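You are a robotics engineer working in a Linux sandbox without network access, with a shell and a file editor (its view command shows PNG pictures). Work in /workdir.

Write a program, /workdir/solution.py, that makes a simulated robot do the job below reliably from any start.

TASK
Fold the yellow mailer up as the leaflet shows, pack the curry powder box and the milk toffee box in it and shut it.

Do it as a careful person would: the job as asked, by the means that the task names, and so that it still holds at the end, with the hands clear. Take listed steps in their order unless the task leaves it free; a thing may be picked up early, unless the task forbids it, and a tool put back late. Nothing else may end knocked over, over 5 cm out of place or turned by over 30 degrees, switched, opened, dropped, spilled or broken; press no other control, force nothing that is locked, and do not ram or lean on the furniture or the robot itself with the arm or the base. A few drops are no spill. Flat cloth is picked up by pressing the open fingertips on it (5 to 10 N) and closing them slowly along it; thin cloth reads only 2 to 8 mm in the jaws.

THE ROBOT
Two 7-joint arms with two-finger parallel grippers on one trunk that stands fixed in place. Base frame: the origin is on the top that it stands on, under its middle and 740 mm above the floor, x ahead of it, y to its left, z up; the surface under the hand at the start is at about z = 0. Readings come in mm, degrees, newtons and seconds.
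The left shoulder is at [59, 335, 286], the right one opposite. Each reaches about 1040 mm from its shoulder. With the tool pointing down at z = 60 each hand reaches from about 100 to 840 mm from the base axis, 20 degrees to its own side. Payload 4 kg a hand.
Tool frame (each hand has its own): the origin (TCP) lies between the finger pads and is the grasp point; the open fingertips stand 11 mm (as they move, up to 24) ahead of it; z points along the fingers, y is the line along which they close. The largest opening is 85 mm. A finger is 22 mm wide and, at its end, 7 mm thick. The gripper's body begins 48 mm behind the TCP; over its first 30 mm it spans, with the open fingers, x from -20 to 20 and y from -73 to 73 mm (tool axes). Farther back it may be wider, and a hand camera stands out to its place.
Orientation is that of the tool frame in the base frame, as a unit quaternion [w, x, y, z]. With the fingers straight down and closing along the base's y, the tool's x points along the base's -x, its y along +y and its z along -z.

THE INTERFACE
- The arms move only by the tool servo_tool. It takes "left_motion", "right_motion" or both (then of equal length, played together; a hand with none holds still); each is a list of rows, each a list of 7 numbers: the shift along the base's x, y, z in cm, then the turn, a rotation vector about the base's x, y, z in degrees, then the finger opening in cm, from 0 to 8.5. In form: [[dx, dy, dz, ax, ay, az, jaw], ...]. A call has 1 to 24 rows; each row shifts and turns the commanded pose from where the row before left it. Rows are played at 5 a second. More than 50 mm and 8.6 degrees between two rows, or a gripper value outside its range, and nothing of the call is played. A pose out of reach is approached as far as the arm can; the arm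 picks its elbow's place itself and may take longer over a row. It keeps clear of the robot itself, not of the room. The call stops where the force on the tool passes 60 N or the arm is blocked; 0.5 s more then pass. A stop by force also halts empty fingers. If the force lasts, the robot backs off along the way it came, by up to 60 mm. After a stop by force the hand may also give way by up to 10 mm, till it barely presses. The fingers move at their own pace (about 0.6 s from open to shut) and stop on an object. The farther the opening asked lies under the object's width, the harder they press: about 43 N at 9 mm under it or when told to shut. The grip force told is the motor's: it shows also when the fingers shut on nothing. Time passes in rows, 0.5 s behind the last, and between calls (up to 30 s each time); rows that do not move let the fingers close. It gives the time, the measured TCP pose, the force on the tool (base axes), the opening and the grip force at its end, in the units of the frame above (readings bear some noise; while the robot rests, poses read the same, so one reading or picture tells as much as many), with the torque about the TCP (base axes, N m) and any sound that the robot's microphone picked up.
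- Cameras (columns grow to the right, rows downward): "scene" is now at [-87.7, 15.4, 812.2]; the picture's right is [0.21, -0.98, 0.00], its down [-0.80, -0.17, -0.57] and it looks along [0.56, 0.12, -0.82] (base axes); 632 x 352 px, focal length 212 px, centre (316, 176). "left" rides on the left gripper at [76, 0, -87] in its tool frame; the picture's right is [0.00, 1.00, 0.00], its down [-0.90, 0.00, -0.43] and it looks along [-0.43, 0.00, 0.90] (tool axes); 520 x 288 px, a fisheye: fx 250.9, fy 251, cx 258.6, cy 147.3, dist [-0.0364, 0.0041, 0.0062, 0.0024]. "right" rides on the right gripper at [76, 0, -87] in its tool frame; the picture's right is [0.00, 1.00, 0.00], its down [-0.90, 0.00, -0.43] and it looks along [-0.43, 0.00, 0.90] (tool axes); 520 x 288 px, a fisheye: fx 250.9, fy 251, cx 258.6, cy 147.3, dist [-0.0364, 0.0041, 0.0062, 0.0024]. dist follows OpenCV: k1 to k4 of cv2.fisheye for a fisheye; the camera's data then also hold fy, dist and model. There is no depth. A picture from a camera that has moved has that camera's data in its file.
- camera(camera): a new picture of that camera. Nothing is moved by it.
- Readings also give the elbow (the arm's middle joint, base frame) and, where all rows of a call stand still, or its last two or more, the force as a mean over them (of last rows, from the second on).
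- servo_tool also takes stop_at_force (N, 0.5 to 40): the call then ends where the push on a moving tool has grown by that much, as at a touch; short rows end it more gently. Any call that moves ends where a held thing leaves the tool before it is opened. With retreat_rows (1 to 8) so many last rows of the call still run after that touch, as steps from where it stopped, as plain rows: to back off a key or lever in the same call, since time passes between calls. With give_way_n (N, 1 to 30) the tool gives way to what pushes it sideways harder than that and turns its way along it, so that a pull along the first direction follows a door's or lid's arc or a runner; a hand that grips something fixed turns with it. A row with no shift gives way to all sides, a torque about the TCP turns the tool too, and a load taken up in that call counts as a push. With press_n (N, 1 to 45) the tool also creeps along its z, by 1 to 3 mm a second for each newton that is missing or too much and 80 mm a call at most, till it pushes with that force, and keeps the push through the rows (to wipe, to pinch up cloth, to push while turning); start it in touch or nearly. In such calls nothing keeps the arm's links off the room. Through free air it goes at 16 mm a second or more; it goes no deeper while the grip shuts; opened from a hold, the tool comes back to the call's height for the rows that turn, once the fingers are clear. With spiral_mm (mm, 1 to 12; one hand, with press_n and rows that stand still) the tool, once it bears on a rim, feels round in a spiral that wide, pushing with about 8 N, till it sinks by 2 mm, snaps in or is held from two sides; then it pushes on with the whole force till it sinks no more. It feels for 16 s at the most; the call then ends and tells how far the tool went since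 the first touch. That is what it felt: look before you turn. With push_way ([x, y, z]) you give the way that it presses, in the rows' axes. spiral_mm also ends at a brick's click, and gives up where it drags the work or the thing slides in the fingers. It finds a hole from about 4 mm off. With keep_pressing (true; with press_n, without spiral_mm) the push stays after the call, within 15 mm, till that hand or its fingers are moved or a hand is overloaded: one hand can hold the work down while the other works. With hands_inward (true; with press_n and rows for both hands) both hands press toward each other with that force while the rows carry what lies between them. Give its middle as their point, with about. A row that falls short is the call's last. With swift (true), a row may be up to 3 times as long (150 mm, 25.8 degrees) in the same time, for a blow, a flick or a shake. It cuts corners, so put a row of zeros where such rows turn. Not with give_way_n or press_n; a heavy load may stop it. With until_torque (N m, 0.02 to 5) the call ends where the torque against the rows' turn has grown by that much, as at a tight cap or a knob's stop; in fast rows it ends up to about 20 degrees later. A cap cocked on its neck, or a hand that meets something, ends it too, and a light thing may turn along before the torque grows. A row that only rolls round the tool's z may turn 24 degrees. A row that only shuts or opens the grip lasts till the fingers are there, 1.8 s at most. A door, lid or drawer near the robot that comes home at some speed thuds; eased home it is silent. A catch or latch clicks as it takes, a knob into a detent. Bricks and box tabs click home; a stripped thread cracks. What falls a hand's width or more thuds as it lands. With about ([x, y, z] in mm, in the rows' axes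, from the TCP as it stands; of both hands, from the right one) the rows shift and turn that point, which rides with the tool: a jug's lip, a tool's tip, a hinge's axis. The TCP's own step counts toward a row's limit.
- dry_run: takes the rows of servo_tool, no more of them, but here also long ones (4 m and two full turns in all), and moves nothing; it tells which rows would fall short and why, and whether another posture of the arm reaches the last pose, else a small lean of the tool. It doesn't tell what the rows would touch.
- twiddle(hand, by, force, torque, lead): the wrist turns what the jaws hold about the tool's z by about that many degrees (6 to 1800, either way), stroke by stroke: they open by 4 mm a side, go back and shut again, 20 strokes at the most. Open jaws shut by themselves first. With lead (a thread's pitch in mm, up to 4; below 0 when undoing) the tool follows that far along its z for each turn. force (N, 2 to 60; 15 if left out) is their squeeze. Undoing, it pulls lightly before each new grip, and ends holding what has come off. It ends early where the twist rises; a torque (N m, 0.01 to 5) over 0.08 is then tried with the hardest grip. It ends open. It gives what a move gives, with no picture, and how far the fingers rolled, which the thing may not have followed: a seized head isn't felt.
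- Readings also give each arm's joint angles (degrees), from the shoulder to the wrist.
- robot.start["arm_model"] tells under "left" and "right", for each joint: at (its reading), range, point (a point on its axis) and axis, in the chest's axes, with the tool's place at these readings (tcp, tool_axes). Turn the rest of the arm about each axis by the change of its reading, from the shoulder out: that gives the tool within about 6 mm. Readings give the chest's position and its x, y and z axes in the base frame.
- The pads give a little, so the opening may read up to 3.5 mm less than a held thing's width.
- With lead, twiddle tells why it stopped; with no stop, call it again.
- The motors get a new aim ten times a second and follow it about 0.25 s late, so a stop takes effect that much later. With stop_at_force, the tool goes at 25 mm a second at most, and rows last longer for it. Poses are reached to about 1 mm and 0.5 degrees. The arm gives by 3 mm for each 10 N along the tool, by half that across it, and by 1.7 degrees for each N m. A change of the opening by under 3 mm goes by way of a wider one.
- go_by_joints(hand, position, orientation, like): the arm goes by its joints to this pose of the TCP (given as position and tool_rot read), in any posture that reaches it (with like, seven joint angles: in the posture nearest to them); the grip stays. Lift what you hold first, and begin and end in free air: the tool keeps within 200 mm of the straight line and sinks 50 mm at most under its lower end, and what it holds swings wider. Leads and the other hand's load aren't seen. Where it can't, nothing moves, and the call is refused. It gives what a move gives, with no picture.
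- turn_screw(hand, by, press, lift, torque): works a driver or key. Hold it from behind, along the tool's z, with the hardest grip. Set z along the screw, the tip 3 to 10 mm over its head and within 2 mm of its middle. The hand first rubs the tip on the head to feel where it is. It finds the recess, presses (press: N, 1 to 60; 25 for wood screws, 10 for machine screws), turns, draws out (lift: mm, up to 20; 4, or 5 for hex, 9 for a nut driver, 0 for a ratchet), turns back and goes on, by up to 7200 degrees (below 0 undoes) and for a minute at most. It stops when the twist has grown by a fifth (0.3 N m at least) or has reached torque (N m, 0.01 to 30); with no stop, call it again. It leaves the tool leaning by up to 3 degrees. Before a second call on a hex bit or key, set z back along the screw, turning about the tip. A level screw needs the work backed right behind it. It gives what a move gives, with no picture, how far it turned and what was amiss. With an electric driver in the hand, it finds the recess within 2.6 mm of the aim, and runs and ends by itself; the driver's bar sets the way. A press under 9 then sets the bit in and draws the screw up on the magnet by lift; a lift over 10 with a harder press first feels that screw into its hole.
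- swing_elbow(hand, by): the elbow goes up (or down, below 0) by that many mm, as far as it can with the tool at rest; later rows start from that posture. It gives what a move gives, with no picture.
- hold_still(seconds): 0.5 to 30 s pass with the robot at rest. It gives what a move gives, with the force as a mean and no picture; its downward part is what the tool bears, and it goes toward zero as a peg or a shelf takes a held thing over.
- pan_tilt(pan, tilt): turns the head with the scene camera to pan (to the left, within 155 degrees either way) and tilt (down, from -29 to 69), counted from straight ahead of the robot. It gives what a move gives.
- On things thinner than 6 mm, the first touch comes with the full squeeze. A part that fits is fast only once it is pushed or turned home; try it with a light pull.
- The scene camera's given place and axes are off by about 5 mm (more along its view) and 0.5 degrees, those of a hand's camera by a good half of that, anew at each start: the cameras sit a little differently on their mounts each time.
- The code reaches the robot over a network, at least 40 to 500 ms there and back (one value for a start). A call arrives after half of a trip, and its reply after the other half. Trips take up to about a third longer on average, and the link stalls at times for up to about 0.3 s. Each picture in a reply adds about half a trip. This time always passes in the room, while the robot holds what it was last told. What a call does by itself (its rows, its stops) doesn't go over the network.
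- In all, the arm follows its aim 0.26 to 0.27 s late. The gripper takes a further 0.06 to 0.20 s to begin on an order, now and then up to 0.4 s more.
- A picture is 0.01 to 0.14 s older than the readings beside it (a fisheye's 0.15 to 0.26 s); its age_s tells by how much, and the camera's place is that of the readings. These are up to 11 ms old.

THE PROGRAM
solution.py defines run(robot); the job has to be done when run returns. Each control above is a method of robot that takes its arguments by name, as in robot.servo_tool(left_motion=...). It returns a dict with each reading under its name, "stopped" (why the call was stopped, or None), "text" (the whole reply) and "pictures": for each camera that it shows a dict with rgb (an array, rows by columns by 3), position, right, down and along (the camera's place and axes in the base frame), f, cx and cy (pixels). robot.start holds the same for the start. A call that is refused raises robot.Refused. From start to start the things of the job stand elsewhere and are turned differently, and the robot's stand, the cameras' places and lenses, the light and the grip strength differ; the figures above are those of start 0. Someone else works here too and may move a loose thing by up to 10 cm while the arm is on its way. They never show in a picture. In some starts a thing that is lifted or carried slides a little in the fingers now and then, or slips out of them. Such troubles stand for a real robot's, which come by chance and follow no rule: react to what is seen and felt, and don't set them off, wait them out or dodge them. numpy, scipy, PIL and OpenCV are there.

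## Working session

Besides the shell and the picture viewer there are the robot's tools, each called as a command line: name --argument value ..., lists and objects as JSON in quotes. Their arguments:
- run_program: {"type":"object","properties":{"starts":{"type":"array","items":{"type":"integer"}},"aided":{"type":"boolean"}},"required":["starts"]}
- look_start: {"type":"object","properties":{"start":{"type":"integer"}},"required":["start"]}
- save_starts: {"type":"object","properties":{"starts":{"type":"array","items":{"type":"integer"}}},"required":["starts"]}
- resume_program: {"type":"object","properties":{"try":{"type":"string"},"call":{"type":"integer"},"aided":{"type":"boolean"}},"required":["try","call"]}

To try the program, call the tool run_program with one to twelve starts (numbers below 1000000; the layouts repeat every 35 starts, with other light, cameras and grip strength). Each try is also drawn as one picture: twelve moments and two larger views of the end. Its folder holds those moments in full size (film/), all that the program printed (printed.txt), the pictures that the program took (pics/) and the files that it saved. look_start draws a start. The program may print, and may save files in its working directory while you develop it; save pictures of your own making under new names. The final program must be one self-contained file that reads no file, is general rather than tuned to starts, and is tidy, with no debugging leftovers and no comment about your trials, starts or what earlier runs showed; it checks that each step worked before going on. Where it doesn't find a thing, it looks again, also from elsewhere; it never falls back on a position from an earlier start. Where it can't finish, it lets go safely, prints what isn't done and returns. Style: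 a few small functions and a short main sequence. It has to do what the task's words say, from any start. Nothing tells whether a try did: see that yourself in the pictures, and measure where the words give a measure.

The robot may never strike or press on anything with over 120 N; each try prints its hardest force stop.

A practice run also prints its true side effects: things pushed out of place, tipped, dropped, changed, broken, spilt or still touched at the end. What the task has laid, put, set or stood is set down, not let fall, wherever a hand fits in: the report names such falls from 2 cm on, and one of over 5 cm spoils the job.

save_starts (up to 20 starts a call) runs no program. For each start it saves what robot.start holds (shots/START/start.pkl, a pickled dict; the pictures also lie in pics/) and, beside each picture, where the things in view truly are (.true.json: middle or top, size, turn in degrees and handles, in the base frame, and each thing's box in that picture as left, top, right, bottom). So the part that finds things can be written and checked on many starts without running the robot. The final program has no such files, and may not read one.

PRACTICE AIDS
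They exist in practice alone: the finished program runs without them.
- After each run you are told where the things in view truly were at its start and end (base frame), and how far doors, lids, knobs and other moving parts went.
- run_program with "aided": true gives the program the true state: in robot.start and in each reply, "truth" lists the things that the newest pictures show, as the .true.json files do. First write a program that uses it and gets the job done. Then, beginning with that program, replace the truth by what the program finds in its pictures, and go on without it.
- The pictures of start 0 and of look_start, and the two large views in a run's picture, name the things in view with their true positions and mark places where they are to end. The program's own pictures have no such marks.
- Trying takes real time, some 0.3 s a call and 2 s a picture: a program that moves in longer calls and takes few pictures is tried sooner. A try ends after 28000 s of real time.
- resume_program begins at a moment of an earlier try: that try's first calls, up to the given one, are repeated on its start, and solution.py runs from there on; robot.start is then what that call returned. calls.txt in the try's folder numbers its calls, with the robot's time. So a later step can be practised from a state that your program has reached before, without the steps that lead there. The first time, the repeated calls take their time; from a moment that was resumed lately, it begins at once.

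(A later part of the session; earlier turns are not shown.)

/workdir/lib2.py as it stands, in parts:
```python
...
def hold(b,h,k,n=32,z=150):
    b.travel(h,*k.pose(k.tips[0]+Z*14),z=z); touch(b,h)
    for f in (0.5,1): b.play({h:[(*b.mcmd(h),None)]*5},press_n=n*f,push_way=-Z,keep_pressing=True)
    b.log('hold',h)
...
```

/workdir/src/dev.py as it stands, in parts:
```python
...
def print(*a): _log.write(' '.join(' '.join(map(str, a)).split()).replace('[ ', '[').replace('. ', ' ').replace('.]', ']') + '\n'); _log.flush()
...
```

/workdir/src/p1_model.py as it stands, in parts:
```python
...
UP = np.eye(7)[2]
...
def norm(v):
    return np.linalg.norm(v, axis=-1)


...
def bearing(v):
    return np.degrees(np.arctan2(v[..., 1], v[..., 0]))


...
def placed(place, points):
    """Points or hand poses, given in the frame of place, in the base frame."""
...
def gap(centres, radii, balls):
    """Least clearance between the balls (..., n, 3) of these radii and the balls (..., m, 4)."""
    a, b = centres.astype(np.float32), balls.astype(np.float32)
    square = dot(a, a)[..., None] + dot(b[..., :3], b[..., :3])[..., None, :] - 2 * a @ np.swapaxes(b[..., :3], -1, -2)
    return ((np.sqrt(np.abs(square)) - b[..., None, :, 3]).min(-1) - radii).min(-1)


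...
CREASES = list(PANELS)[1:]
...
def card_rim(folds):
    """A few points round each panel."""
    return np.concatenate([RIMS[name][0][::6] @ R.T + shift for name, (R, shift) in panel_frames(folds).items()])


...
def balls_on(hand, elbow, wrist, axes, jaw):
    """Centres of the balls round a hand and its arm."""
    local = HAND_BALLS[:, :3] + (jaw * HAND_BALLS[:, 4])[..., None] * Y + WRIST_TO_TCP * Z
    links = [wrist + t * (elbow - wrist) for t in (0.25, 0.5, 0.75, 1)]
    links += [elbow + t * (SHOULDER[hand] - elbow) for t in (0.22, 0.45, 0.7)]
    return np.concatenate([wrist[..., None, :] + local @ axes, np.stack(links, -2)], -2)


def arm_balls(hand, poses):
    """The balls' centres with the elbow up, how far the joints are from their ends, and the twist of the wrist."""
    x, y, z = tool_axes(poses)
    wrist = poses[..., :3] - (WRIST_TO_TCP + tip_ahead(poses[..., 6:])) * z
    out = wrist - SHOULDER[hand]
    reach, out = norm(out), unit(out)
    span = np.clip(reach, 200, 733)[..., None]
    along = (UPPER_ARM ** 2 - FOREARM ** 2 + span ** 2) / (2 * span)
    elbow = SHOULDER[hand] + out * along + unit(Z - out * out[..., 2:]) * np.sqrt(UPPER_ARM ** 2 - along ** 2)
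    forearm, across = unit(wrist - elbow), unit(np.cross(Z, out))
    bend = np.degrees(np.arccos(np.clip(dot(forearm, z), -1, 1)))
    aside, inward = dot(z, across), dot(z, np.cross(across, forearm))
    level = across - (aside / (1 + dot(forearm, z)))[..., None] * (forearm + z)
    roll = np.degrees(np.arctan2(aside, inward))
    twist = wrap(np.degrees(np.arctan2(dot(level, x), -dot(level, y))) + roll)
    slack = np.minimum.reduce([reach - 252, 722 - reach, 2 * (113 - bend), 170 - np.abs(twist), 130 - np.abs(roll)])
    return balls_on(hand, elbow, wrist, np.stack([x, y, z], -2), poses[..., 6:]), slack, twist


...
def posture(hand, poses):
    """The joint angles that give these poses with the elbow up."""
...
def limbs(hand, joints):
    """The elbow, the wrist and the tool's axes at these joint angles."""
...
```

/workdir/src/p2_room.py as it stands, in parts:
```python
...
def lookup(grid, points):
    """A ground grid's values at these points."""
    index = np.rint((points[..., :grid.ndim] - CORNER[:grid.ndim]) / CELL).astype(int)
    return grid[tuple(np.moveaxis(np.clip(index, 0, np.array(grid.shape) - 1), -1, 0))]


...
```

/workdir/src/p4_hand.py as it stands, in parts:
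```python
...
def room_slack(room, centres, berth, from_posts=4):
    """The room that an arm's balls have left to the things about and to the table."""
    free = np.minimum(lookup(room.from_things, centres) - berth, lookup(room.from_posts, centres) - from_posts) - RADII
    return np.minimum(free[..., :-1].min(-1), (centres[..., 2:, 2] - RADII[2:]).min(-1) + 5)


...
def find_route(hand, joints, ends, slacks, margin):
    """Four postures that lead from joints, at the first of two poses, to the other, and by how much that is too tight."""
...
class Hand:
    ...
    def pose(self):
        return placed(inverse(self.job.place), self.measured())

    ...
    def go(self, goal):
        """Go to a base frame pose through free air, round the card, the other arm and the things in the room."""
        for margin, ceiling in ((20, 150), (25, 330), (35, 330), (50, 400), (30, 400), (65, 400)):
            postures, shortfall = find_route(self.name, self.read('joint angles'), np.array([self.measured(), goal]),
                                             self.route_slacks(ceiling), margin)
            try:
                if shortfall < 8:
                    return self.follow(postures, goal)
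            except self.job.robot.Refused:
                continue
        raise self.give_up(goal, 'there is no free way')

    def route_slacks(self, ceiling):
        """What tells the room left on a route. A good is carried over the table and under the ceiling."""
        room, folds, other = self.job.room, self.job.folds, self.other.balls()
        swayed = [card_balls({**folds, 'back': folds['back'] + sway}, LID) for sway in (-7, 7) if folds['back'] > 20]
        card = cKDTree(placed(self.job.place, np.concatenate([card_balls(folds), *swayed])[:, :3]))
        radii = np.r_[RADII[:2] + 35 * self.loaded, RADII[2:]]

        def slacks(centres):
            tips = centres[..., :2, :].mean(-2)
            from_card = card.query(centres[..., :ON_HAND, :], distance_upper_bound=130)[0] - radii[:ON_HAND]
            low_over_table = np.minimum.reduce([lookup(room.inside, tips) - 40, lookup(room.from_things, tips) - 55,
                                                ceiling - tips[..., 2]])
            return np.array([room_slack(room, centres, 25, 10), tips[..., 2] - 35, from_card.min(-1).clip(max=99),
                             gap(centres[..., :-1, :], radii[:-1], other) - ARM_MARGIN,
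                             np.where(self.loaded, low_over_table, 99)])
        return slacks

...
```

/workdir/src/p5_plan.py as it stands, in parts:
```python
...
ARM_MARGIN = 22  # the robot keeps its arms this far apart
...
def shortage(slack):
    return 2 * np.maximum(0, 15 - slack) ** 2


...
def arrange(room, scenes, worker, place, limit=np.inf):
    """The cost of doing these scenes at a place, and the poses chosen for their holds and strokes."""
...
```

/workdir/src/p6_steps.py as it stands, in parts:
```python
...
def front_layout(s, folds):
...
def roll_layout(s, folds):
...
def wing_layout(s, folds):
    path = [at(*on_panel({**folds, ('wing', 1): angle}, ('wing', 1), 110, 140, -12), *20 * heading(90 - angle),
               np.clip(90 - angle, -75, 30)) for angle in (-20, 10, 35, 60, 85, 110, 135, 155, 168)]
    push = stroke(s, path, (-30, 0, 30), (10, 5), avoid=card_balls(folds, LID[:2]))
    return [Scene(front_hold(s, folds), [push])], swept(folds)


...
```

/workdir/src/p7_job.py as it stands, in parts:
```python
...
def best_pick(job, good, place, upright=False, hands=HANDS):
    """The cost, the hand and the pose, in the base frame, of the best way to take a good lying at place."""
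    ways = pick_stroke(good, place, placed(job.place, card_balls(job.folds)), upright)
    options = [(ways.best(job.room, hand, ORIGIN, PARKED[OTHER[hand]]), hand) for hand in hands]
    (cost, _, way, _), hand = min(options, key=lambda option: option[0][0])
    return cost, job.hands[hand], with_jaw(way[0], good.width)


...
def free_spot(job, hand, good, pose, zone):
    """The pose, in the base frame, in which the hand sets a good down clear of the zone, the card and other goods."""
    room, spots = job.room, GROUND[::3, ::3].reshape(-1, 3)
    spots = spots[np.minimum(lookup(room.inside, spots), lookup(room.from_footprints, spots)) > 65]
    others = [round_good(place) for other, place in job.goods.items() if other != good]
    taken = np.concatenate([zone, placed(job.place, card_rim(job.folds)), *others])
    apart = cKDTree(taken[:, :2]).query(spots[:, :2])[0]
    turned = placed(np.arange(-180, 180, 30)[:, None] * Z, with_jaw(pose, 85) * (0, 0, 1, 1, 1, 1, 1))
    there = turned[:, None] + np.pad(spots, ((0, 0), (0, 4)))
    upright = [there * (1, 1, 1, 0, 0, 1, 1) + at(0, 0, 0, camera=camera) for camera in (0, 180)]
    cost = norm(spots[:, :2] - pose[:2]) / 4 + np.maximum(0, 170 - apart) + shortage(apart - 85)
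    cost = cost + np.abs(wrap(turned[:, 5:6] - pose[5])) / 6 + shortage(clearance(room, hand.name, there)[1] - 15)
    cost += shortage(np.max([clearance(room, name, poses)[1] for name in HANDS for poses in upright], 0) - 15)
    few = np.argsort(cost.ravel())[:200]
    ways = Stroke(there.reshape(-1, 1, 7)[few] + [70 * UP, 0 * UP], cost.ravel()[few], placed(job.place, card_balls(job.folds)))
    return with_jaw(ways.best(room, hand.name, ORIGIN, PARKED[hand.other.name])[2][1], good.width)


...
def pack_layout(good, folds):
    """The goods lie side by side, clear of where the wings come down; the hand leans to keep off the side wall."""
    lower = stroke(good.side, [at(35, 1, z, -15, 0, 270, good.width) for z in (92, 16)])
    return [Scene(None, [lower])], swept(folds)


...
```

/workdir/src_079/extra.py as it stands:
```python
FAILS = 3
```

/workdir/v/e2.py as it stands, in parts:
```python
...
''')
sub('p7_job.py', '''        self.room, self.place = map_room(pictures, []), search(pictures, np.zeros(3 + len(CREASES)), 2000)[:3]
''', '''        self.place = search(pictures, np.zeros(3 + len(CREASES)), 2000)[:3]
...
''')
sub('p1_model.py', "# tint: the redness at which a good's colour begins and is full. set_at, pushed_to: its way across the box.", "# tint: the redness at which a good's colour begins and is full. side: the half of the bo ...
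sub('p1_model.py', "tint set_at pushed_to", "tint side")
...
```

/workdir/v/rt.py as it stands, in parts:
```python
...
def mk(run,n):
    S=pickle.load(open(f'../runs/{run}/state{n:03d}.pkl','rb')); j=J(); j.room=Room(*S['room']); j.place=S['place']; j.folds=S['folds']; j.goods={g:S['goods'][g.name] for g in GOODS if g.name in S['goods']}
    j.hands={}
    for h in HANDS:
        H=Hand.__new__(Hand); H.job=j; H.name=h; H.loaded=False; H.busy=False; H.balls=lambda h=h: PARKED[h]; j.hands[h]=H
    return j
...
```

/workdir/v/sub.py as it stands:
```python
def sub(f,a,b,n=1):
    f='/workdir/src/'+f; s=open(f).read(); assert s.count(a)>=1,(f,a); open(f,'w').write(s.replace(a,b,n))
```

```bash
cd /workdir/v; python - <<'E'
from sub import sub
sub('p4_hand.py',"lookup(room.from_things, tips) - 55,\n","lookup(room.from_footprints, tips) - 30,\n")
E
cd ..; ./b.sh False; cd v; cat > g2.py <<'E'
from rt import *
import glob
def route(j,hand,start,goal):
    joints=posture(hand.name,start[None])[0]; o=[]
    for m,c in ((20, 150), (25, 330), (35, 330), (50, 400)):
        knots,short=find_route(hand.name,joints,np.array([start,goal]),hand.route_slacks(c),m); o.append(round(short))
        if short<8: break
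    way=np.concatenate([np.linspace(a,c,9) for a,c in zip(knots,knots[1:])])[None]
    return o, 'top %.0f'%balls_on(hand.name,*limbs(hand.name,way),np.full((27,1),goal[6]))[0,:,0,2].max()
for run,n in (('082_start12',793),('082_start0',944),('082_start24',917),('082_start18',795),('082_start13',495),('082_start13',29),('082_start15',31),('082_start24',28),('082_start5',47)):
    j=mk(run,n)
    for good in j.goods:
        t=time.time(); cu,hu,pu=best_pick(j,good,j.goods[good],True); cost,hand,pose=best_pick(j,good,j.goods[good]); hand.loaded=True; start=pose+12*UP; start[6]=good.width-12
        there=free_spot(j,hand,good,pose,placed(j.place,card_rim(j.folds)))
        b.print(run,good.name[:4],'up',hu.name,round(cu),'any',hand.name,round(cost),pose[:6],'->',there[:6],route(j,hand,start,np.r_[there[:6],start[6]]+25*UP),round(best_pick(j,good,there[[0,1,5]],True)[0]),'%.0fs'%(time.time()-t))
        if cu<200 and j.folds['outer',1]>80:
            hu.loaded=True; c,ways=arrange(j.room,pack_layout(good,j.folds)[0],hu.name,j.place); goal=placed(j.place,ways[0][0]); goal[6]=start[6]; b.print('   pack',round(c),route(j,hu,np.r_[pu[:6],start[6]]+12*UP,goal))
E
python g2.py
python - <<'E'
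from rt import *
j=mk('082_start25',1079)
for F in (97,90):
  j.folds['front']=F
  sc=wing_layout(1,j.folds)[0][0]; b.print(np.sort(sc.hold.cost)[:6],np.sort(sc.strokes[0].cost)[:6])
sc=front_layout(1,dict.fromkeys(CREASES,0.))[0][0]; b.print([(w[0,3:6].tolist(),round(c)) for w,c in zip(sc.hold.ways,sc.hold.cost) if c<40][:20])
j=mk('082_start1',698); sc=roll_layout(1,j.folds)[0][0]; b.print([(w[0,3:6].tolist(),round(c)) for w,c in zip(sc.hold.ways,sc.hold.cost) if c<250])
E
```

```text
082_start12 milk up left 0 any left 0 [170.  60.   2.   0.   0. 266.] -> [200.  60.   2.   0.   0. 266.] ([0], 'top 42') 0 1s
   pack 0 ([39, 0], 'top 278')
082_start0 milk up left 0 any left 0 [170.  60.   2.   0.   0. 230.] -> [170.  60.   2.   0.   0. 260.] ([0], 'top 42') 0 1s
   pack 0 ([41, 0], 'top 311')
082_start24 curr up left 7412 any left 399 [ 170. -360.    8.   20.    7.  216.] -> [257.  89.   8.  20.   7. 216.] ([39, 0], 'top 301') 0 5s
082_start24 milk up right 4377 any left 60 [170. 390.   7.  30.   1.   2.] -> [225. 330.   7.  30.   1.   2.] ([0], 'top 57') 0 1s
082_start18 curr up left 5076 any left 683 [  -3. -220.    7.   11.    4.  170.] -> [ 198. -241.    7.   11.    4.  170.] ([2], 'top 96') 0 2s
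082_start18 milk up left 0 any left 0 [260. 510.   2.   0.   0. 340.] -> [230. 840.   2.   0.   0. 340.] ([15, 15, 15, 15], 'top 179') 0 6s
   pack 0 ([19, 1], 'top 315')
082_start13 curr up left 685 any right 82 [ 230. -360.    7.   29.    5.   10.] -> [-221. -325.    7.    5.  -29.  -80.] ([15, 25, 25, 35], 'top 212') 0 8s
082_start13 milk up left 0 any left 0 [-190.  450.    2.   -0.    0.  168.] -> [-190.  450.    2.    0.    0.  168.] ([0], 'top 42') 0 1s
082_start13 curr up left 0 any left 0 [ 190. -252.    2.    0.    0.   26.] -> [ 230. -330.    2.    0.    0.   26.] ([0], 'top 59') 0 1s
082_start13 milk up right 3811 any left 1254 [  4. 233.   9. -38.  13. 160.] -> [-214.  388.    9.  -38.   13.  160.] ([19, 23, 20, 20], 'top 288') 0 6s
082_start15 curr up right 0 any right 0 [228. 151.   2.   0.   0.  66.] -> [260. 210.   2.   0.   0.  66.] ([0], 'top 59') 0 1s
082_start15 milk up left 14 any left 7 [ 199. -299.    4.    6.    8.   55.] -> [439. 239.   4.   6.   8.  55.] ([0], 'top 132') 0 2s
082_start24 curr up left 3939 any left 27 [  -2. -166.    5.   20.   -3.  352.] -> [ 227. -331.    5.   18.    8.  382.] ([0], 'top 125') 0 1s
082_start24 milk up right 1879 any right 7 [160. 278.   4.  10.   0.   2.] -> [258. 331.   4.   9.  -5. -28.] ([0], 'top 59') 0 1s
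082_start5 curr up left 39746 any left 201 [892. 436.   9. -24. -32.  53.] -> [745. 302.   9. -37. -16.  23.] ([0], 'top 79') 0 1s
082_start5 milk up right 0 any right 0 [230. 240.   2.   0.   0.  72.] -> [200. 210.   2.   0.   0.  72.] ([0], 'top 42') 0 1s
[108. 108. 136. 136. 222. 222.] [135. 165. 172. 203. 225. 290.]
[108. 108. 136. 136. 222. 222.] [135. 165. 172. 203. 225. 290.]
[([-10.0, 10.0, 0.0], 16), ([-10.0, 20.0, 0.0], 31), ([0.0, 0.0, 0.0], 19), ([0.0, 10.0, 0.0], 0), ([0.0, 20.0, 0.0], 16), ([10.0, 0.0, 0.0], 37), ([10.0, 10.0, 0.0], 16), ([10.0, 20.0, 0.0], 31), ([-10.0, 0.0, 45.0], 31), ([-10.0, 10.0, 45.0], 16), ([-10.0, 20.0, 45.0], 31), ([0.0, 0.0, 45.0], 16), ([0.0, 10.0, 45.0], 0), ([0.0, 20.0, 45.0], 16), ([10.0, 0.0, 45.0], 38), ([10.0, 10.0, 45.0], 16), ([10.0, 20.0, 45.0], 31), ([-10.0, 0.0, 90.0], 31), ([-10.0, 10.0, 90.0], 16), ([-10.0, 20.0, 90.0], 31)]
[([-20.0, 0.0, 0.0], 172), ([-10.0, 0.0, 0.0], 134), ([0.0, 0.0, 0.0], 116), ([10.0, 0.0, 0.0], 139), ([20.0, 0.0, 0.0], 172), ([-20.0, 0.0, 180.0], 172), ([-10.0, 0.0, 180.0], 134), ([0.0, 0.0, 180.0], 116), ([10.0, 0.0, 180.0], 139), ([20.0, 0.0, 180.0], 172), ([30.0, 0.0, 180.0], 236), ([-10.0, -10.0, 225.0], 113), ([-10.0, 0.0, 225.0], 122), ([0.0, -10.0, 225.0], 66), ([0.0, 0.0, 225.0], 0), ([10.0, -10.0, 225.0], 170), ([10.0, 0.0, 225.0], 16), ([20.0, 0.0, 225.0], 94), ([0.0, -20.0, 270.0], 124), ([0.0, -10.0, 270.0], 56), ([0.0, 0.0, 270.0], 35), ([10.0, -20.0, 270.0], 156), ([10.0, -10.0, 270.0], 31), ([10.0, 0.0, 270.0], 16), ([20.0, -10.0, 270.0], 78), ([20.0, 0.0, 270.0], 62), ([30.0, 0.0, 270.0], 142), ([-10.0, -10.0, 315.0], 201), ([-10.0, 0.0, 315.0], 107), ([0.0, -10.0, 315.0], 89), ([0.0, 0.0, 315.0], 0), ([10.0, -10.0, 315.0], 108), ([10.0, 0.0, 315.0], 36)]
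```

```bash
cd /workdir/v; python - <<'E'
from sub import sub
sub('p4_hand.py',"((20, 150), (25, 330), (35, 330), (50, 400), (30, 400), (65, 400))","((20, 150), (25, 330), (35, 330), (22, None), (50, None), (65, None))")
sub('p4_hand.py','"""What tells the room left on a route. A good is carried over the table and under the ceiling."""','"""What tells the room left on a route. With a ceiling, a good is carried under it and over bare table."""')
sub('p4_hand.py','''            low_over_table = np.minimum.reduce([lookup(room.inside, tips) - 40, lookup(room.from_footprints, tips) - 30,
                                                ceiling - tips[..., 2]])
            return np.array([room_slack(room, centres, 25, 10), tips[..., 2] - 35, from_card.min(-1).clip(max=99),
                             gap(centres[..., :-1, :], radii[:-1], other) - ARM_MARGIN,
                             np.where(self.loaded, low_over_table, 99)])
''','''            kinds = [room_slack(room, centres, 25, 10), tips[..., 2] - 35, from_card.min(-1).clip(max=99),
                     gap(centres[..., :-1, :], radii[:-1], other) - ARM_MARGIN]
            if self.loaded:
                kinds += [lookup(field, tips) - 55 for field in (room.from_things, room.from_posts)]
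            if self.loaded and ceiling:
                kinds += [lookup(room.inside, tips) - 40, lookup(room.from_footprints, tips) - 30, ceiling - tips[..., 2]]
            return np.array(kinds)
''')
sub('p1_model.py',"170 - np.abs(twist), 130 - np.abs(roll)])","170 - np.abs(twist), 130 - np.abs(roll),\n                               165 - np.abs(bearing(out))])")
sub('p7_job.py',"    cost = norm(spots[:, :2] - pose[:2]) / 4 + np.maximum(0, 170 - apart) + shortage(apart - 85)\n","    cost = norm(spots[:, :2] - pose[:2]) / 3 + np.maximum(0, 150 - spots[:, 0]) / 2\n    cost += np.maximum(0, 170 - apart) + shortage(apart - 85)\n")
E
cd ..; ./b.sh False; cd v; sed -i 's/((20, 150), (25, 330), (35, 330), (50, 400))/((20, 150), (25, 330), (35, 330), (22, None), (50, None))/' g2.py; python g2.py | cut -c1-220
```

```text
082_start12 milk up left 0 any left 0 [170.  60.   2.   0.   0. 266.] -> [200.  60.   2.   0.   0. 266.] ([0], 'top 42') 0 1s
   pack 0 ([40, 0], 'top 289')
082_start0 milk up left 0 any left 0 [170.  60.   2.   0.   0. 230.] -> [170.  60.   2.   0.   0. 260.] ([0], 'top 42') 0 1s
   pack 0 ([39, 0], 'top 309')
082_start24 curr up left 7412 any left 399 [ 170. -360.    8.   20.    7.  216.] -> [257.  89.   8.  20.   7. 216.] ([37, 0], 'top 315') 0 4s
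082_start24 milk up right 4377 any left 60 [170. 390.   7.  30.   1.   2.] -> [225. 330.   7.  30.   1.   2.] ([0], 'top 57') 0 1s
082_start18 curr up left 5076 any left 683 [  -3. -220.    7.   11.    4.  170.] -> [ 198. -241.    7.   11.    4.  170.] ([2], 'top 99') 0 2s
082_start18 milk up left 0 any left 0 [260. 510.   2.   0.   0. 340.] -> [230. 840.   2.   0.   0. 340.] ([15, 15, 15, 0], 'top 113') 0 5s
   pack 0 ([30, 0], 'top 310')
082_start13 curr up left 685 any right 82 [ 230. -360.    7.   29.    5.   10.] -> [255. 179.   7.  29.   5.  10.] ([5], 'top 141') 0 3s
082_start13 milk up left 38 any left 38 [-190.  450.    2.   -0.    0.  168.] -> [-100.  570.    2.    0.    0.  168.] ([0], 'top 60') 0 1s
082_start13 curr up left 0 any left 0 [ 190. -252.    2.    0.    0.   26.] -> [ 230. -330.    2.    0.    0.   26.] ([0], 'top 59') 0 1s
082_start13 milk up right 3811 any left 1473 [  4. 233.   9. -38.  13. 160.] -> [223. 839.   9.  39.   7.  10.] ([76, 25, 21, 18, 26], 'top 487') 0 8s
082_start15 curr up right 0 any right 0 [228. 151.   2.   0.   0.  66.] -> [260. 210.   2.   0.   0.  66.] ([0], 'top 59') 0 1s
082_start15 milk up left 14 any left 7 [ 199. -299.    4.    6.    8.   55.] -> [439. 239.   4.   6.   8.  55.] ([1], 'top 99') 0 2s
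082_start24 curr up left 3939 any left 27 [  -2. -166.    5.   20.   -3.  352.] -> [ 227. -331.    5.   18.    8.  382.] ([0], 'top 80') 0 1s
082_start24 milk up right 1879 any right 7 [160. 278.   4.  10.   0.   2.] -> [258. 331.   4.   9.  -5. -28.] ([1], 'top 59') 0 1s
082_start5 curr up left 39746 any left 201 [892. 436.   9. -24. -32.  53.] -> [745. 302.   9. -37. -16.  23.] ([0], 'top 79') 0 1s
082_start5 milk up right 0 any right 0 [230. 240.   2.   0.   0.  72.] -> [200. 210.   2.   0.   0.  72.] ([0], 'top 42') 0 1s
```

```bash
cd /workdir; ls; wc -l src/*.py; cat b.sh; cat src/extra.py
```

```text
b.sh
drag.py
extra_keep.py
geo.py
last.sh
lg.sh
lib0.py
lib1.py
lib2.py
mk.sh
mont.py
off.py
pics
run.txt
run2.txt
runs
shots
shots.sh
sm.sh
solution.py
src
src_074
src_079
src_081
src_082
start0
steps.py
v
vis.py
    97 src/dev.py
     1 src/extra.py
   292 src/p1_model.py
   107 src/p2_room.py
   315 src/p3_see.py
   239 src/p4_hand.py
   184 src/p5_plan.py
   394 src/p6_steps.py
   381 src/p7_job.py
    14 src/p8_main.py
    22 src/survey.py
  2046 total
# usage: b.sh TRUTH [resume state file]
cd /workdir; R=None; [ -n "$2" ] && R="'/workdir/$2'"
cat src/p[0-9]*.py > solution.py; echo "TRUTH, RESUME = $1, $R" >> solution.py; cat src/dev.py >> solution.py; [ -f src/extra.py ] && cat src/extra.py >> solution.py
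python -m pyflakes solution.py 2>/dev/null | head; (cd v; python -c "import sys; sys.path.insert(0,'..'); import solution")
FAILS=3
```

```bash
cd /workdir; cat src/p1_model.py src/p2_room.py
```

```text
"""Fold a flat mailer blank into a box, pack two goods in it and shut it.

Lengths are in mm, angles in degrees, forces in N. A place is (x, y, yaw) on the table. A hand pose is
(x, y, z of the fingertips, lean of the wrist toward x and y, bearing of the hand's camera, opening).
Work on the mailer is laid out in its own frame: origin under the middle of its base, y toward the lid,
x toward side +1.
"""
import itertools
import re
from collections import namedtuple

import cv2
import numpy as np
from scipy import ndimage
from scipy.spatial import cKDTree
from scipy.spatial.transform import Rotation

X, Y, Z = np.eye(3)
HANDS = ('left', 'right')
OTHER = {'left': 'right', 'right': 'left'}
SIDES = (1, -1)
ORIGIN = np.zeros(3)
DOWN = [0.0, 0.0, -1.0]
UP = np.eye(7)[2]
ANY_WAY = range(0, 360, 45)
FLAT_SLIP = 0.6  # how far fingers slip on the flat blank for each mm that they drag it

# tint: the redness at which a good's colour begins and is full. side: the half of the box that it goes in.
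Good = namedtuple('Good', 'name length width height tint side')
GOODS = (Good('curry powder box', 92, 54, 18, (0.14, 0.36), 1),
         Good('milk toffee box', 84, 48, 17, (0.03, -0.15), -1))


class Trouble(Exception):
    """A step did not work."""


# ---------------------------------------------------------------- geometry

def vec(*values):
    return np.array(values, float)


def norm(v):
    return np.linalg.norm(v, axis=-1)


def unit(v):
    return v / (norm(v)[..., None] + 1e-9)


def dot(a, b):
    return (a * b).sum(-1)


def wrap(angle):
    return (angle + 180) % 360 - 180


def bearing(v):
    return np.degrees(np.arctan2(v[..., 1], v[..., 0]))


def heading(angle):
    return np.stack([np.cos(np.radians(angle)), np.sin(np.radians(angle))], -1)


def turn(rotation_vector):
    return cv2.Rodrigues(np.radians(rotation_vector))[0]


def spun(v, angle):
    """The plane vectors v turned by angle."""
    c, s = np.moveaxis(heading(angle), -1, 0)
    return np.stack([c * v[..., 0] - s * v[..., 1], s * v[..., 0] + c * v[..., 1]], -1)


def placed(place, points):
    """Points or hand poses, given in the frame of place, in the base frame."""
    place, points = np.asarray(place, float), np.asarray(points, float)
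    out = points + 0 * place[..., :1]
    out[..., :2] = place[..., :2] + spun(points, place[..., 2])
    if out.shape[-1] == 7:
        out[..., 3:5] = spun(points[..., 3:5], place[..., 2])
        out[..., 5] += place[..., 2]
    return out


def inverse(place):
    return np.r_[-spun(place, -place[2]), -place[2]]


def between(points, step):
    """The line through points, cut into pieces no longer than step."""
    points = np.asarray(points, float)
    return np.concatenate([np.linspace(a, b, int(norm(b - a) / step) + 2)[1:] for a, b in zip(points, points[1:])])


def gap(centres, radii, balls):
    """Least clearance between the balls (..., n, 3) of these radii and the balls (..., m, 4)."""
    a, b = centres.astype(np.float32), balls.astype(np.float32)
    square = dot(a, a)[..., None] + dot(b[..., :3], b[..., :3])[..., None, :] - 2 * a @ np.swapaxes(b[..., :3], -1, -2)
    return ((np.sqrt(np.abs(square)) - b[..., None, :, 3]).min(-1) - radii).min(-1)


# ---------------------------------------------------------------- the mailer

HALF = 1.5  # half the card's thickness


def both_ways(half):
    return half + [(-x, y) for x, y in half[::-1]]


def blank():
    """Each panel of the flat blank: its parent, a point of its crease, the way out from it, its outline."""
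    panels = {
        'base': (None, None, None, both_ways([(88.3, -51.5), (88.3, 51.5)])),
        'front': ('base', (0, -51.5), -Y, both_ways([(85, -51.5), (85, -113), (10, -113), (7, -105), (1, -102)])),
        'back': ('base', (0, 51.5), Y, both_ways([(85, 51.5), (85, 112.5)])),
        'lid': ('back', (0, 112.5), Y, both_ways([(77, 112.5), (77, 212)])),
        'tuck': ('lid', (0, 212), Y, both_ways([(72.5, 212), (72.5, 246), (69.5, 255), (63, 262), (53, 266.7)])),
    }
    ear = [(85, 55.6), (132.5, 55.6), (132.5, 94.5), (107.5, 109.2), (85, 110.8)]
    wing = [(77, 115.5), (87, 117.2), (96, 121), (105, 127.7), (118.5, 142), (129, 157), (129, 187), (77, 206)]
    for s in SIDES:
        for name, parent, crease, outline in (
                ('front ear', 'front', 85, [(x, -y) for x, y in ear]),
                ('back ear', 'back', 85, ear),
                ('wing', 'lid', 77, wing),
                ('outer', 'base', 88.3, [(88.3, -53), (149.4, -53), (149.4, 53), (88.3, 53)]),
                ('top', ('outer', s), 149.4, [(149.4, -48.6), (156, -48.6), (156, 48.6), (149.4, 48.6)]),
                ('inner', ('top', s), 156, [(156, -48.6), (215.3, -46), (215.3, 46), (156, 48.6)])):
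            panels[name, s] = (parent, (s * crease, 0), s * X, [(s * x, y) for x, y in outline])
    return panels


def rim_of(outline, step=6):
    """Points along an outline, and the outward normals there."""
    outline = np.array(outline, float)
    points = between(np.r_[outline, outline[:1]], step)
    along = points - np.roll(points, 1, 0)
    normals = spun(unit(along), -90) * np.sign(cv2.contourArea(outline.astype(np.float32), True))
    return np.c_[points, 0 * points[:, 0]], np.c_[normals, 0 * points[:, 0]], np.c_[along, 0 * points[:, 0]]


def area_of(outline, step=16):
    """Points spread over a panel, up to its rim."""
    outline = np.array(outline, np.float32)
    low, high = outline.min(0), outline.max(0)
    grid = itertools.product(*[np.linspace(a, b, int((b - a) / step) + 2) for a, b in zip(low, high)])
    return np.array([(x, y, 0) for x, y in grid if cv2.pointPolygonTest(outline, (float(x), float(y)), True) > -4])


PANELS = blank()
CREASES = list(PANELS)[1:]
LID = ['lid', 'tuck', ('wing', 1), ('wing', -1)]
RIMS = {name: rim_of(panel[3]) for name, panel in PANELS.items()}
AREAS = {name: area_of(panel[3]) for name, panel in PANELS.items()}


def panel_frames(folds, place=(0, 0, 0)):
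    """For each panel the turn and shift that take it from the flat blank to where these folds put it."""
    frames = {'base': (turn(place[2] * Z), vec(place[0], place[1], HALF))}
    for name in CREASES:
        parent, (x, y), out, _ = PANELS[name]
        R, shift = frames[parent]
        own = R @ turn(vec(out[1], -out[0], 0) * folds[name])
        frames[name] = (own, shift + (R - own) @ vec(x, y, 0))
    return frames


def card_points(folds, panels=PANELS):
    frames = panel_frames(folds)
    return np.concatenate([AREAS[name] @ frames[name][0].T + frames[name][1] for name in panels])


def card_balls(folds, panels=PANELS):
    """The parts of the card that stand up, as small balls; high ones are larger, being less sure."""
    points = card_points(folds, panels)
    points = np.r_[points[points[:, 2] > 12], [(0, 0, -99)]]
    return np.c_[points, 3 + 0.06 * np.maximum(0, points[:, 2] - 62)]


def card_rim(folds):
    """A few points round each panel."""
    return np.concatenate([RIMS[name][0][::6] @ R.T + shift for name, (R, shift) in panel_frames(folds).items()])


# ---------------------------------------------------------------- the arms

SHOULDER = {'left': vec(60, 330, 286), 'right': vec(60, -330, 286)}
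UPPER_ARM, FOREARM, WRIST_TO_TCP = 421, 314, 310
# Balls round a hand: x, y, z from the TCP, radius, and what y gains per mm of opening. Fingertips come first.
HAND_BALLS = np.array(
    [(0, s * 3, 8, 12, s / 2) for s in SIDES]
    + [(x, s * y, z, r, s * k) for s in SIDES
       for x, y, z, r, k in ((0, 7, -28, 17, 0.5), (0, 28, -46, 17, 0.25), (0, 45, -66, 18, 0.1), (58, 22, -178, 28, 0))]
    + [(0, 0, -68, 22, 0), (0, 0, -100, 40, 0), (74, 0, -88, 28, 0), (0, 0, -150, 40, 0), (0, 0, -200, 42, 0),
       (0, 0, -255, 45, 0), (0, 0, -310, 52, 0)])
ON_HAND = len(HAND_BALLS)
RADII = np.r_[HAND_BALLS[:, 3], 48, 48, 52, 58, 54, 50, 50]
SNUG_RADII = np.where(RADII < 20, RADII - 8, RADII)[2:ON_HAND]  # of the hand behind its fingertips, with nothing to spare
ELBOW_DRIFT = np.r_[np.zeros(ON_HAND), 12, 25, 38, 50, 38, 25, 0]  # how far the arm's balls may stray during a stroke
JOINT_RANGE = vec((-170, -120, -170, 15, -170, -113, -172), (170, 120, 170, 142, 170, 113, 172))


def at(x, y, z, lean_x=0, lean_y=0, camera=0, jaw=0):
    return vec(x, y, z, lean_x, lean_y, camera, jaw)


def home(hand, jaw=85):
    s = np.sign(SHOULDER[hand][1])
    return at(150, s * 680, 335, camera=s * 75, jaw=jaw)


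def tip_ahead(opening):
    return np.interp(opening, [20, 40, 55, 70, 85], [23.9, 22.5, 19.9, 16.2, 10.8])


def tool_axes(poses):
    """The tool's x, y and z axes in these poses."""
    lean = np.radians(norm(poses[..., 3:5]))[..., None]
    toward, camera = unit(poses[..., 3:5]), heading(poses[..., 5])
    part = dot(camera, toward)[..., None]
    x = np.concatenate([camera + (np.cos(lean) - 1) * part * toward, -np.sin(lean) * part], -1)
    z = -np.concatenate([np.sin(lean) * toward, np.cos(lean)], -1)
    return x, np.cross(z, x), z


def tcp_of(pose):
    x, y, z = tool_axes(pose)
    return pose[:3] - tip_ahead(pose[6]) * z, np.stack([x, y, z], -1)


def pose_of(tcp, R, opening):
    lean = -unit(R[:2, 2]) * np.degrees(np.arccos(np.clip(-R[2, 2], -1, 1)))
    camera = bearing(turn(vec(lean[1], -lean[0], 0)) @ R[:, 0])
    return np.r_[tcp + tip_ahead(opening) * R[:, 2], lean, camera, opening]


def balls_on(hand, elbow, wrist, axes, jaw):
    """Centres of the balls round a hand and its arm."""
    local = HAND_BALLS[:, :3] + (jaw * HAND_BALLS[:, 4])[..., None] * Y + WRIST_TO_TCP * Z
    links = [wrist + t * (elbow - wrist) for t in (0.25, 0.5, 0.75, 1)]
    links += [elbow + t * (SHOULDER[hand] - elbow) for t in (0.22, 0.45, 0.7)]
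    return np.concatenate([wrist[..., None, :] + local @ axes, np.stack(links, -2)], -2)


def arm_balls(hand, poses):
    """The balls' centres with the elbow up, how far the joints are from their ends, and the twist of the wrist."""
    x, y, z = tool_axes(poses)
    wrist = poses[..., :3] - (WRIST_TO_TCP + tip_ahead(poses[..., 6:])) * z
    out = wrist - SHOULDER[hand]
    reach, out = norm(out), unit(out)
    span = np.clip(reach, 200, 733)[..., None]
    along = (UPPER_ARM ** 2 - FOREARM ** 2 + span ** 2) / (2 * span)
    elbow = SHOULDER[hand] + out * along + unit(Z - out * out[..., 2:]) * np.sqrt(UPPER_ARM ** 2 - along ** 2)
    forearm, across = unit(wrist - elbow), unit(np.cross(Z, out))
    bend = np.degrees(np.arccos(np.clip(dot(forearm, z), -1, 1)))
    aside, inward = dot(z, across), dot(z, np.cross(across, forearm))
    level = across - (aside / (1 + dot(forearm, z)))[..., None] * (forearm + z)
    roll = np.degrees(np.arctan2(aside, inward))
    twist = wrap(np.degrees(np.arctan2(dot(level, x), -dot(level, y))) + roll)
    slack = np.minimum.reduce([reach - 252, 722 - reach, 2 * (113 - bend), 170 - np.abs(twist), 130 - np.abs(roll),
                               165 - np.abs(bearing(out))])
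    return balls_on(hand, elbow, wrist, np.stack([x, y, z], -2), poses[..., 6:]), slack, twist


def joint_signs(hand):
    return np.where(np.arange(7) % 2, 1, -np.sign(SHOULDER[hand][1]))


def posture(hand, poses):
    """The joint angles that give these poses with the elbow up."""
    centres = arm_balls(hand, poses)[0] - SHOULDER[hand]
    wrist, elbow = centres[:, ON_HAND - 1], centres[:, ON_HAND + 3]
    swing = bearing(wrist)
    upper, fore = (np.degrees(np.arctan2(dot(v[:, :2], heading(swing)), v[:, 2])) for v in (elbow, wrist - elbow))
    tool = Rotation.from_matrix(np.stack(tool_axes(poses), -1) * (-1, -1, 1))
    last = (Rotation.from_euler('ZY', np.c_[swing, fore], degrees=True).inv() * tool).as_euler('ZYZ', degrees=True)
    return np.c_[swing, upper, 0 * swing, (fore - upper) % 360, last * (-1, 1, -1)] * joint_signs(hand)


def limbs(hand, joints):
    """The elbow, the wrist and the tool's axes at these joint angles."""
    angles = joints.reshape(-1, 7) * joint_signs(hand) * (1, 1, -1, 1, -1, 1, -1)
    upper, fore, last = (Rotation.from_euler('ZYZ'[:b - a], angles[:, a:b], degrees=True).as_matrix()
                         for a, b in ((0, 2), (2, 4), (4, 7)))
    elbow = SHOULDER[hand] + UPPER_ARM * upper[..., 2]
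    parts = elbow, elbow + FOREARM * (upper @ fore)[..., 2], np.swapaxes(upper @ fore @ last * (-1, -1, 1), 1, 2)
    return [part.reshape(joints.shape[:-1] + part.shape[1:]) for part in parts]


# ---------------------------------------------------------------- pictures and the room

def project(picture, points):
    """Pixel positions of points; those behind the camera land far outside."""
    local = (points - picture['position']) @ np.array([picture['right'], picture['down'], picture['along']]).T
    aside = norm(local[..., :2]) + 1e-9
    angle = np.minimum(np.arctan2(aside, local[..., 2]), 1.5)
    if picture.get('model') == 'fisheye':
        radius = angle * np.polyval([*picture['dist'][::-1], 1], angle ** 2)
    else:
        radius = np.tan(angle)
    focal = vec(picture['f'], picture.get('fy', picture['f']))
    return local[..., :2] * (radius / aside)[..., None] * focal + (picture['cx'], picture['cy'])


def sample(image, pixels, outside=np.nan):
    """The image's values at these pixel positions."""
    if not pixels.size:
        return np.zeros(pixels.shape[:-1] + image.shape[2:])
    rows = np.reshape(pixels, (-1, pixels.shape[-2], 2)).astype(np.float32)
    values = cv2.remap(image.astype(np.float32, copy=False), rows, None, cv2.INTER_LINEAR, borderValue=(outside,) * 4)
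    return values.reshape(pixels.shape[:-1] + image.shape[2:])


def with_colours(picture, camera):
    """The picture with its yellowness and redness, which change little with the light; NaN outside the lens."""
    r, g, b = cv2.GaussianBlur(picture['rgb'].astype(np.float32), (0, 0), 0.7).transpose(2, 0, 1)
    rows, columns = np.indices(r.shape)
    dark = np.hypot(columns - picture['cx'], rows - picture['cy']) > (255 if 'dist' in picture else 999)
    blind = np.where(dark, np.nan, 0).astype(np.float32)
    given = np.array([picture[key] for key in ('position', 'right', 'down', 'along')], float)
    return dict(picture, **dict(zip(('position', 'right', 'down', 'along'), given)), given=given, camera=camera,
                weight=3 if camera == 'scene' else 1, bright=r + g + b + blind, chroma=g - b + blind,
                yellow=(g - b) / (g + b + 10) + blind, red=(r - g) / (r + g + 10) + blind)


CELL = 10
CORNER = vec(-400, -900, 0)
GROUND = CORNER + CELL * np.stack([*np.indices((146, 181)), np.zeros((146, 181))], -1)
TALL = 290  # what is taken for the height of things whose top can't be told
# The robot's own posts: x, y, radius and height.
POSTS = [(0, 0, 58, 60), (-45, 0, 62, 60), (10, 0, 50, 160), (-45, 0, 36, 900), (60, 330, 62, 340), (60, -330, 62, 340)]
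YELLOW = 0.36


def lookup(grid, points):
    """A ground grid's values at these points."""
    index = np.rint((points[..., :grid.ndim] - CORNER[:grid.ndim]) / CELL).astype(int)
    return grid[tuple(np.moveaxis(np.clip(index, 0, np.array(grid.shape) - 1), -1, 0))]


def bare_wood(picture, known, contrast=np.inf):
    """Pixels that show the table top or the card: those that join, in like colour, ground cells known to be such."""
    pixels = project(picture, GROUND)
    redness = sample(picture['red'], pixels)[known]
    if np.isfinite(redness).sum() < 150:
        return np.zeros(picture['red'].shape, bool)
    excess = picture['red'] - np.nanpercentile(redness, 65)
    calm = ndimage.gaussian_gradient_magnitude(np.log(picture['bright'] + 30), 0.8) < contrast
    labels, count = ndimage.label(ndimage.binary_opening(calm & (excess > -0.05) & (excess < 0.08), iterations=2))
    on_known = ndimage.map_coordinates(labels, pixels[known].T[::-1], order=0)
    return (labels > 0) & (np.bincount(on_known, minlength=count + 1) > 15)[labels]


def map_room(pictures, own):
    """The table is the hull of the wood; a thing on it may reach up to where a picture sees wood through it.

    Shiny things mirror the wood and only show by their rims. Whatever is seen near the points own is the job's."""
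    near = (GROUND[..., 0] > 70) & (norm(GROUND) < 280)
    seen = sum(sample(bare_wood(p, near), project(p, GROUND), 0) > 0.5 for p in pictures if p['camera'] == 'scene')
    labels = ndimage.label(ndimage.binary_opening(seen > 0, iterations=2))[0]
    known = labels == np.bincount(labels[near & (labels > 0)]).argmax()
    hull = cv2.convexHull(cv2.findNonZero(known.astype(np.uint8)))
    table = cv2.fillConvexPoly(np.zeros(known.shape, np.uint8), hull, 1) > 0
    heights = np.where(ndimage.binary_erosion(table, iterations=3), TALL, 0)
    for picture in pictures:
        wood, eye = bare_wood(picture, known, 0.06), picture['position']
        for z in range(0, int(min(TALL, eye[2] - 30)), CELL):
            points = GROUND[heights > z] + z * Z
            on_table = lookup(table, eye + (points - eye) * eye[2] / (eye[2] - z))
            through = on_table & (sample(wood, project(picture, points), 0) > 0.5)
            heights[heights > z] = np.where(through, z, heights[heights > z])
    heights[cKDTree(own[:, :2]).query(GROUND[..., :2])[0] < 30] = 0
    return Room(table, ndimage.grey_opening(heights, 2))


def distances(free):
    """For each cell how far it is from the cells that aren't free; negative within those."""
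    return CELL * (ndimage.distance_transform_edt(free) - ndimage.distance_transform_edt(~free) - 0.5)


class Room:
    """Distances to the table's edge, to the things on it and to the robot's posts."""

    def __init__(self, table, heights):
        self.table, self.heights = table, heights
        self.unreached = {hand: [] for hand in HANDS}  # where a wrist has failed to get
        self.inside = distances(table)
        things, posts = heights.copy(), 0 * heights
        for x, y, radius, top in POSTS:
            off = norm(GROUND[..., :2] - (x, y))
            things[off < radius + 18] = 0
            posts[off < radius] = np.maximum(posts[off < radius], top)
        self.from_footprints = distances(things == 0)
        self.from_things, self.from_posts = (distances(tops[..., None] <= CELL * np.arange(75)) for tops in (things, posts))
```

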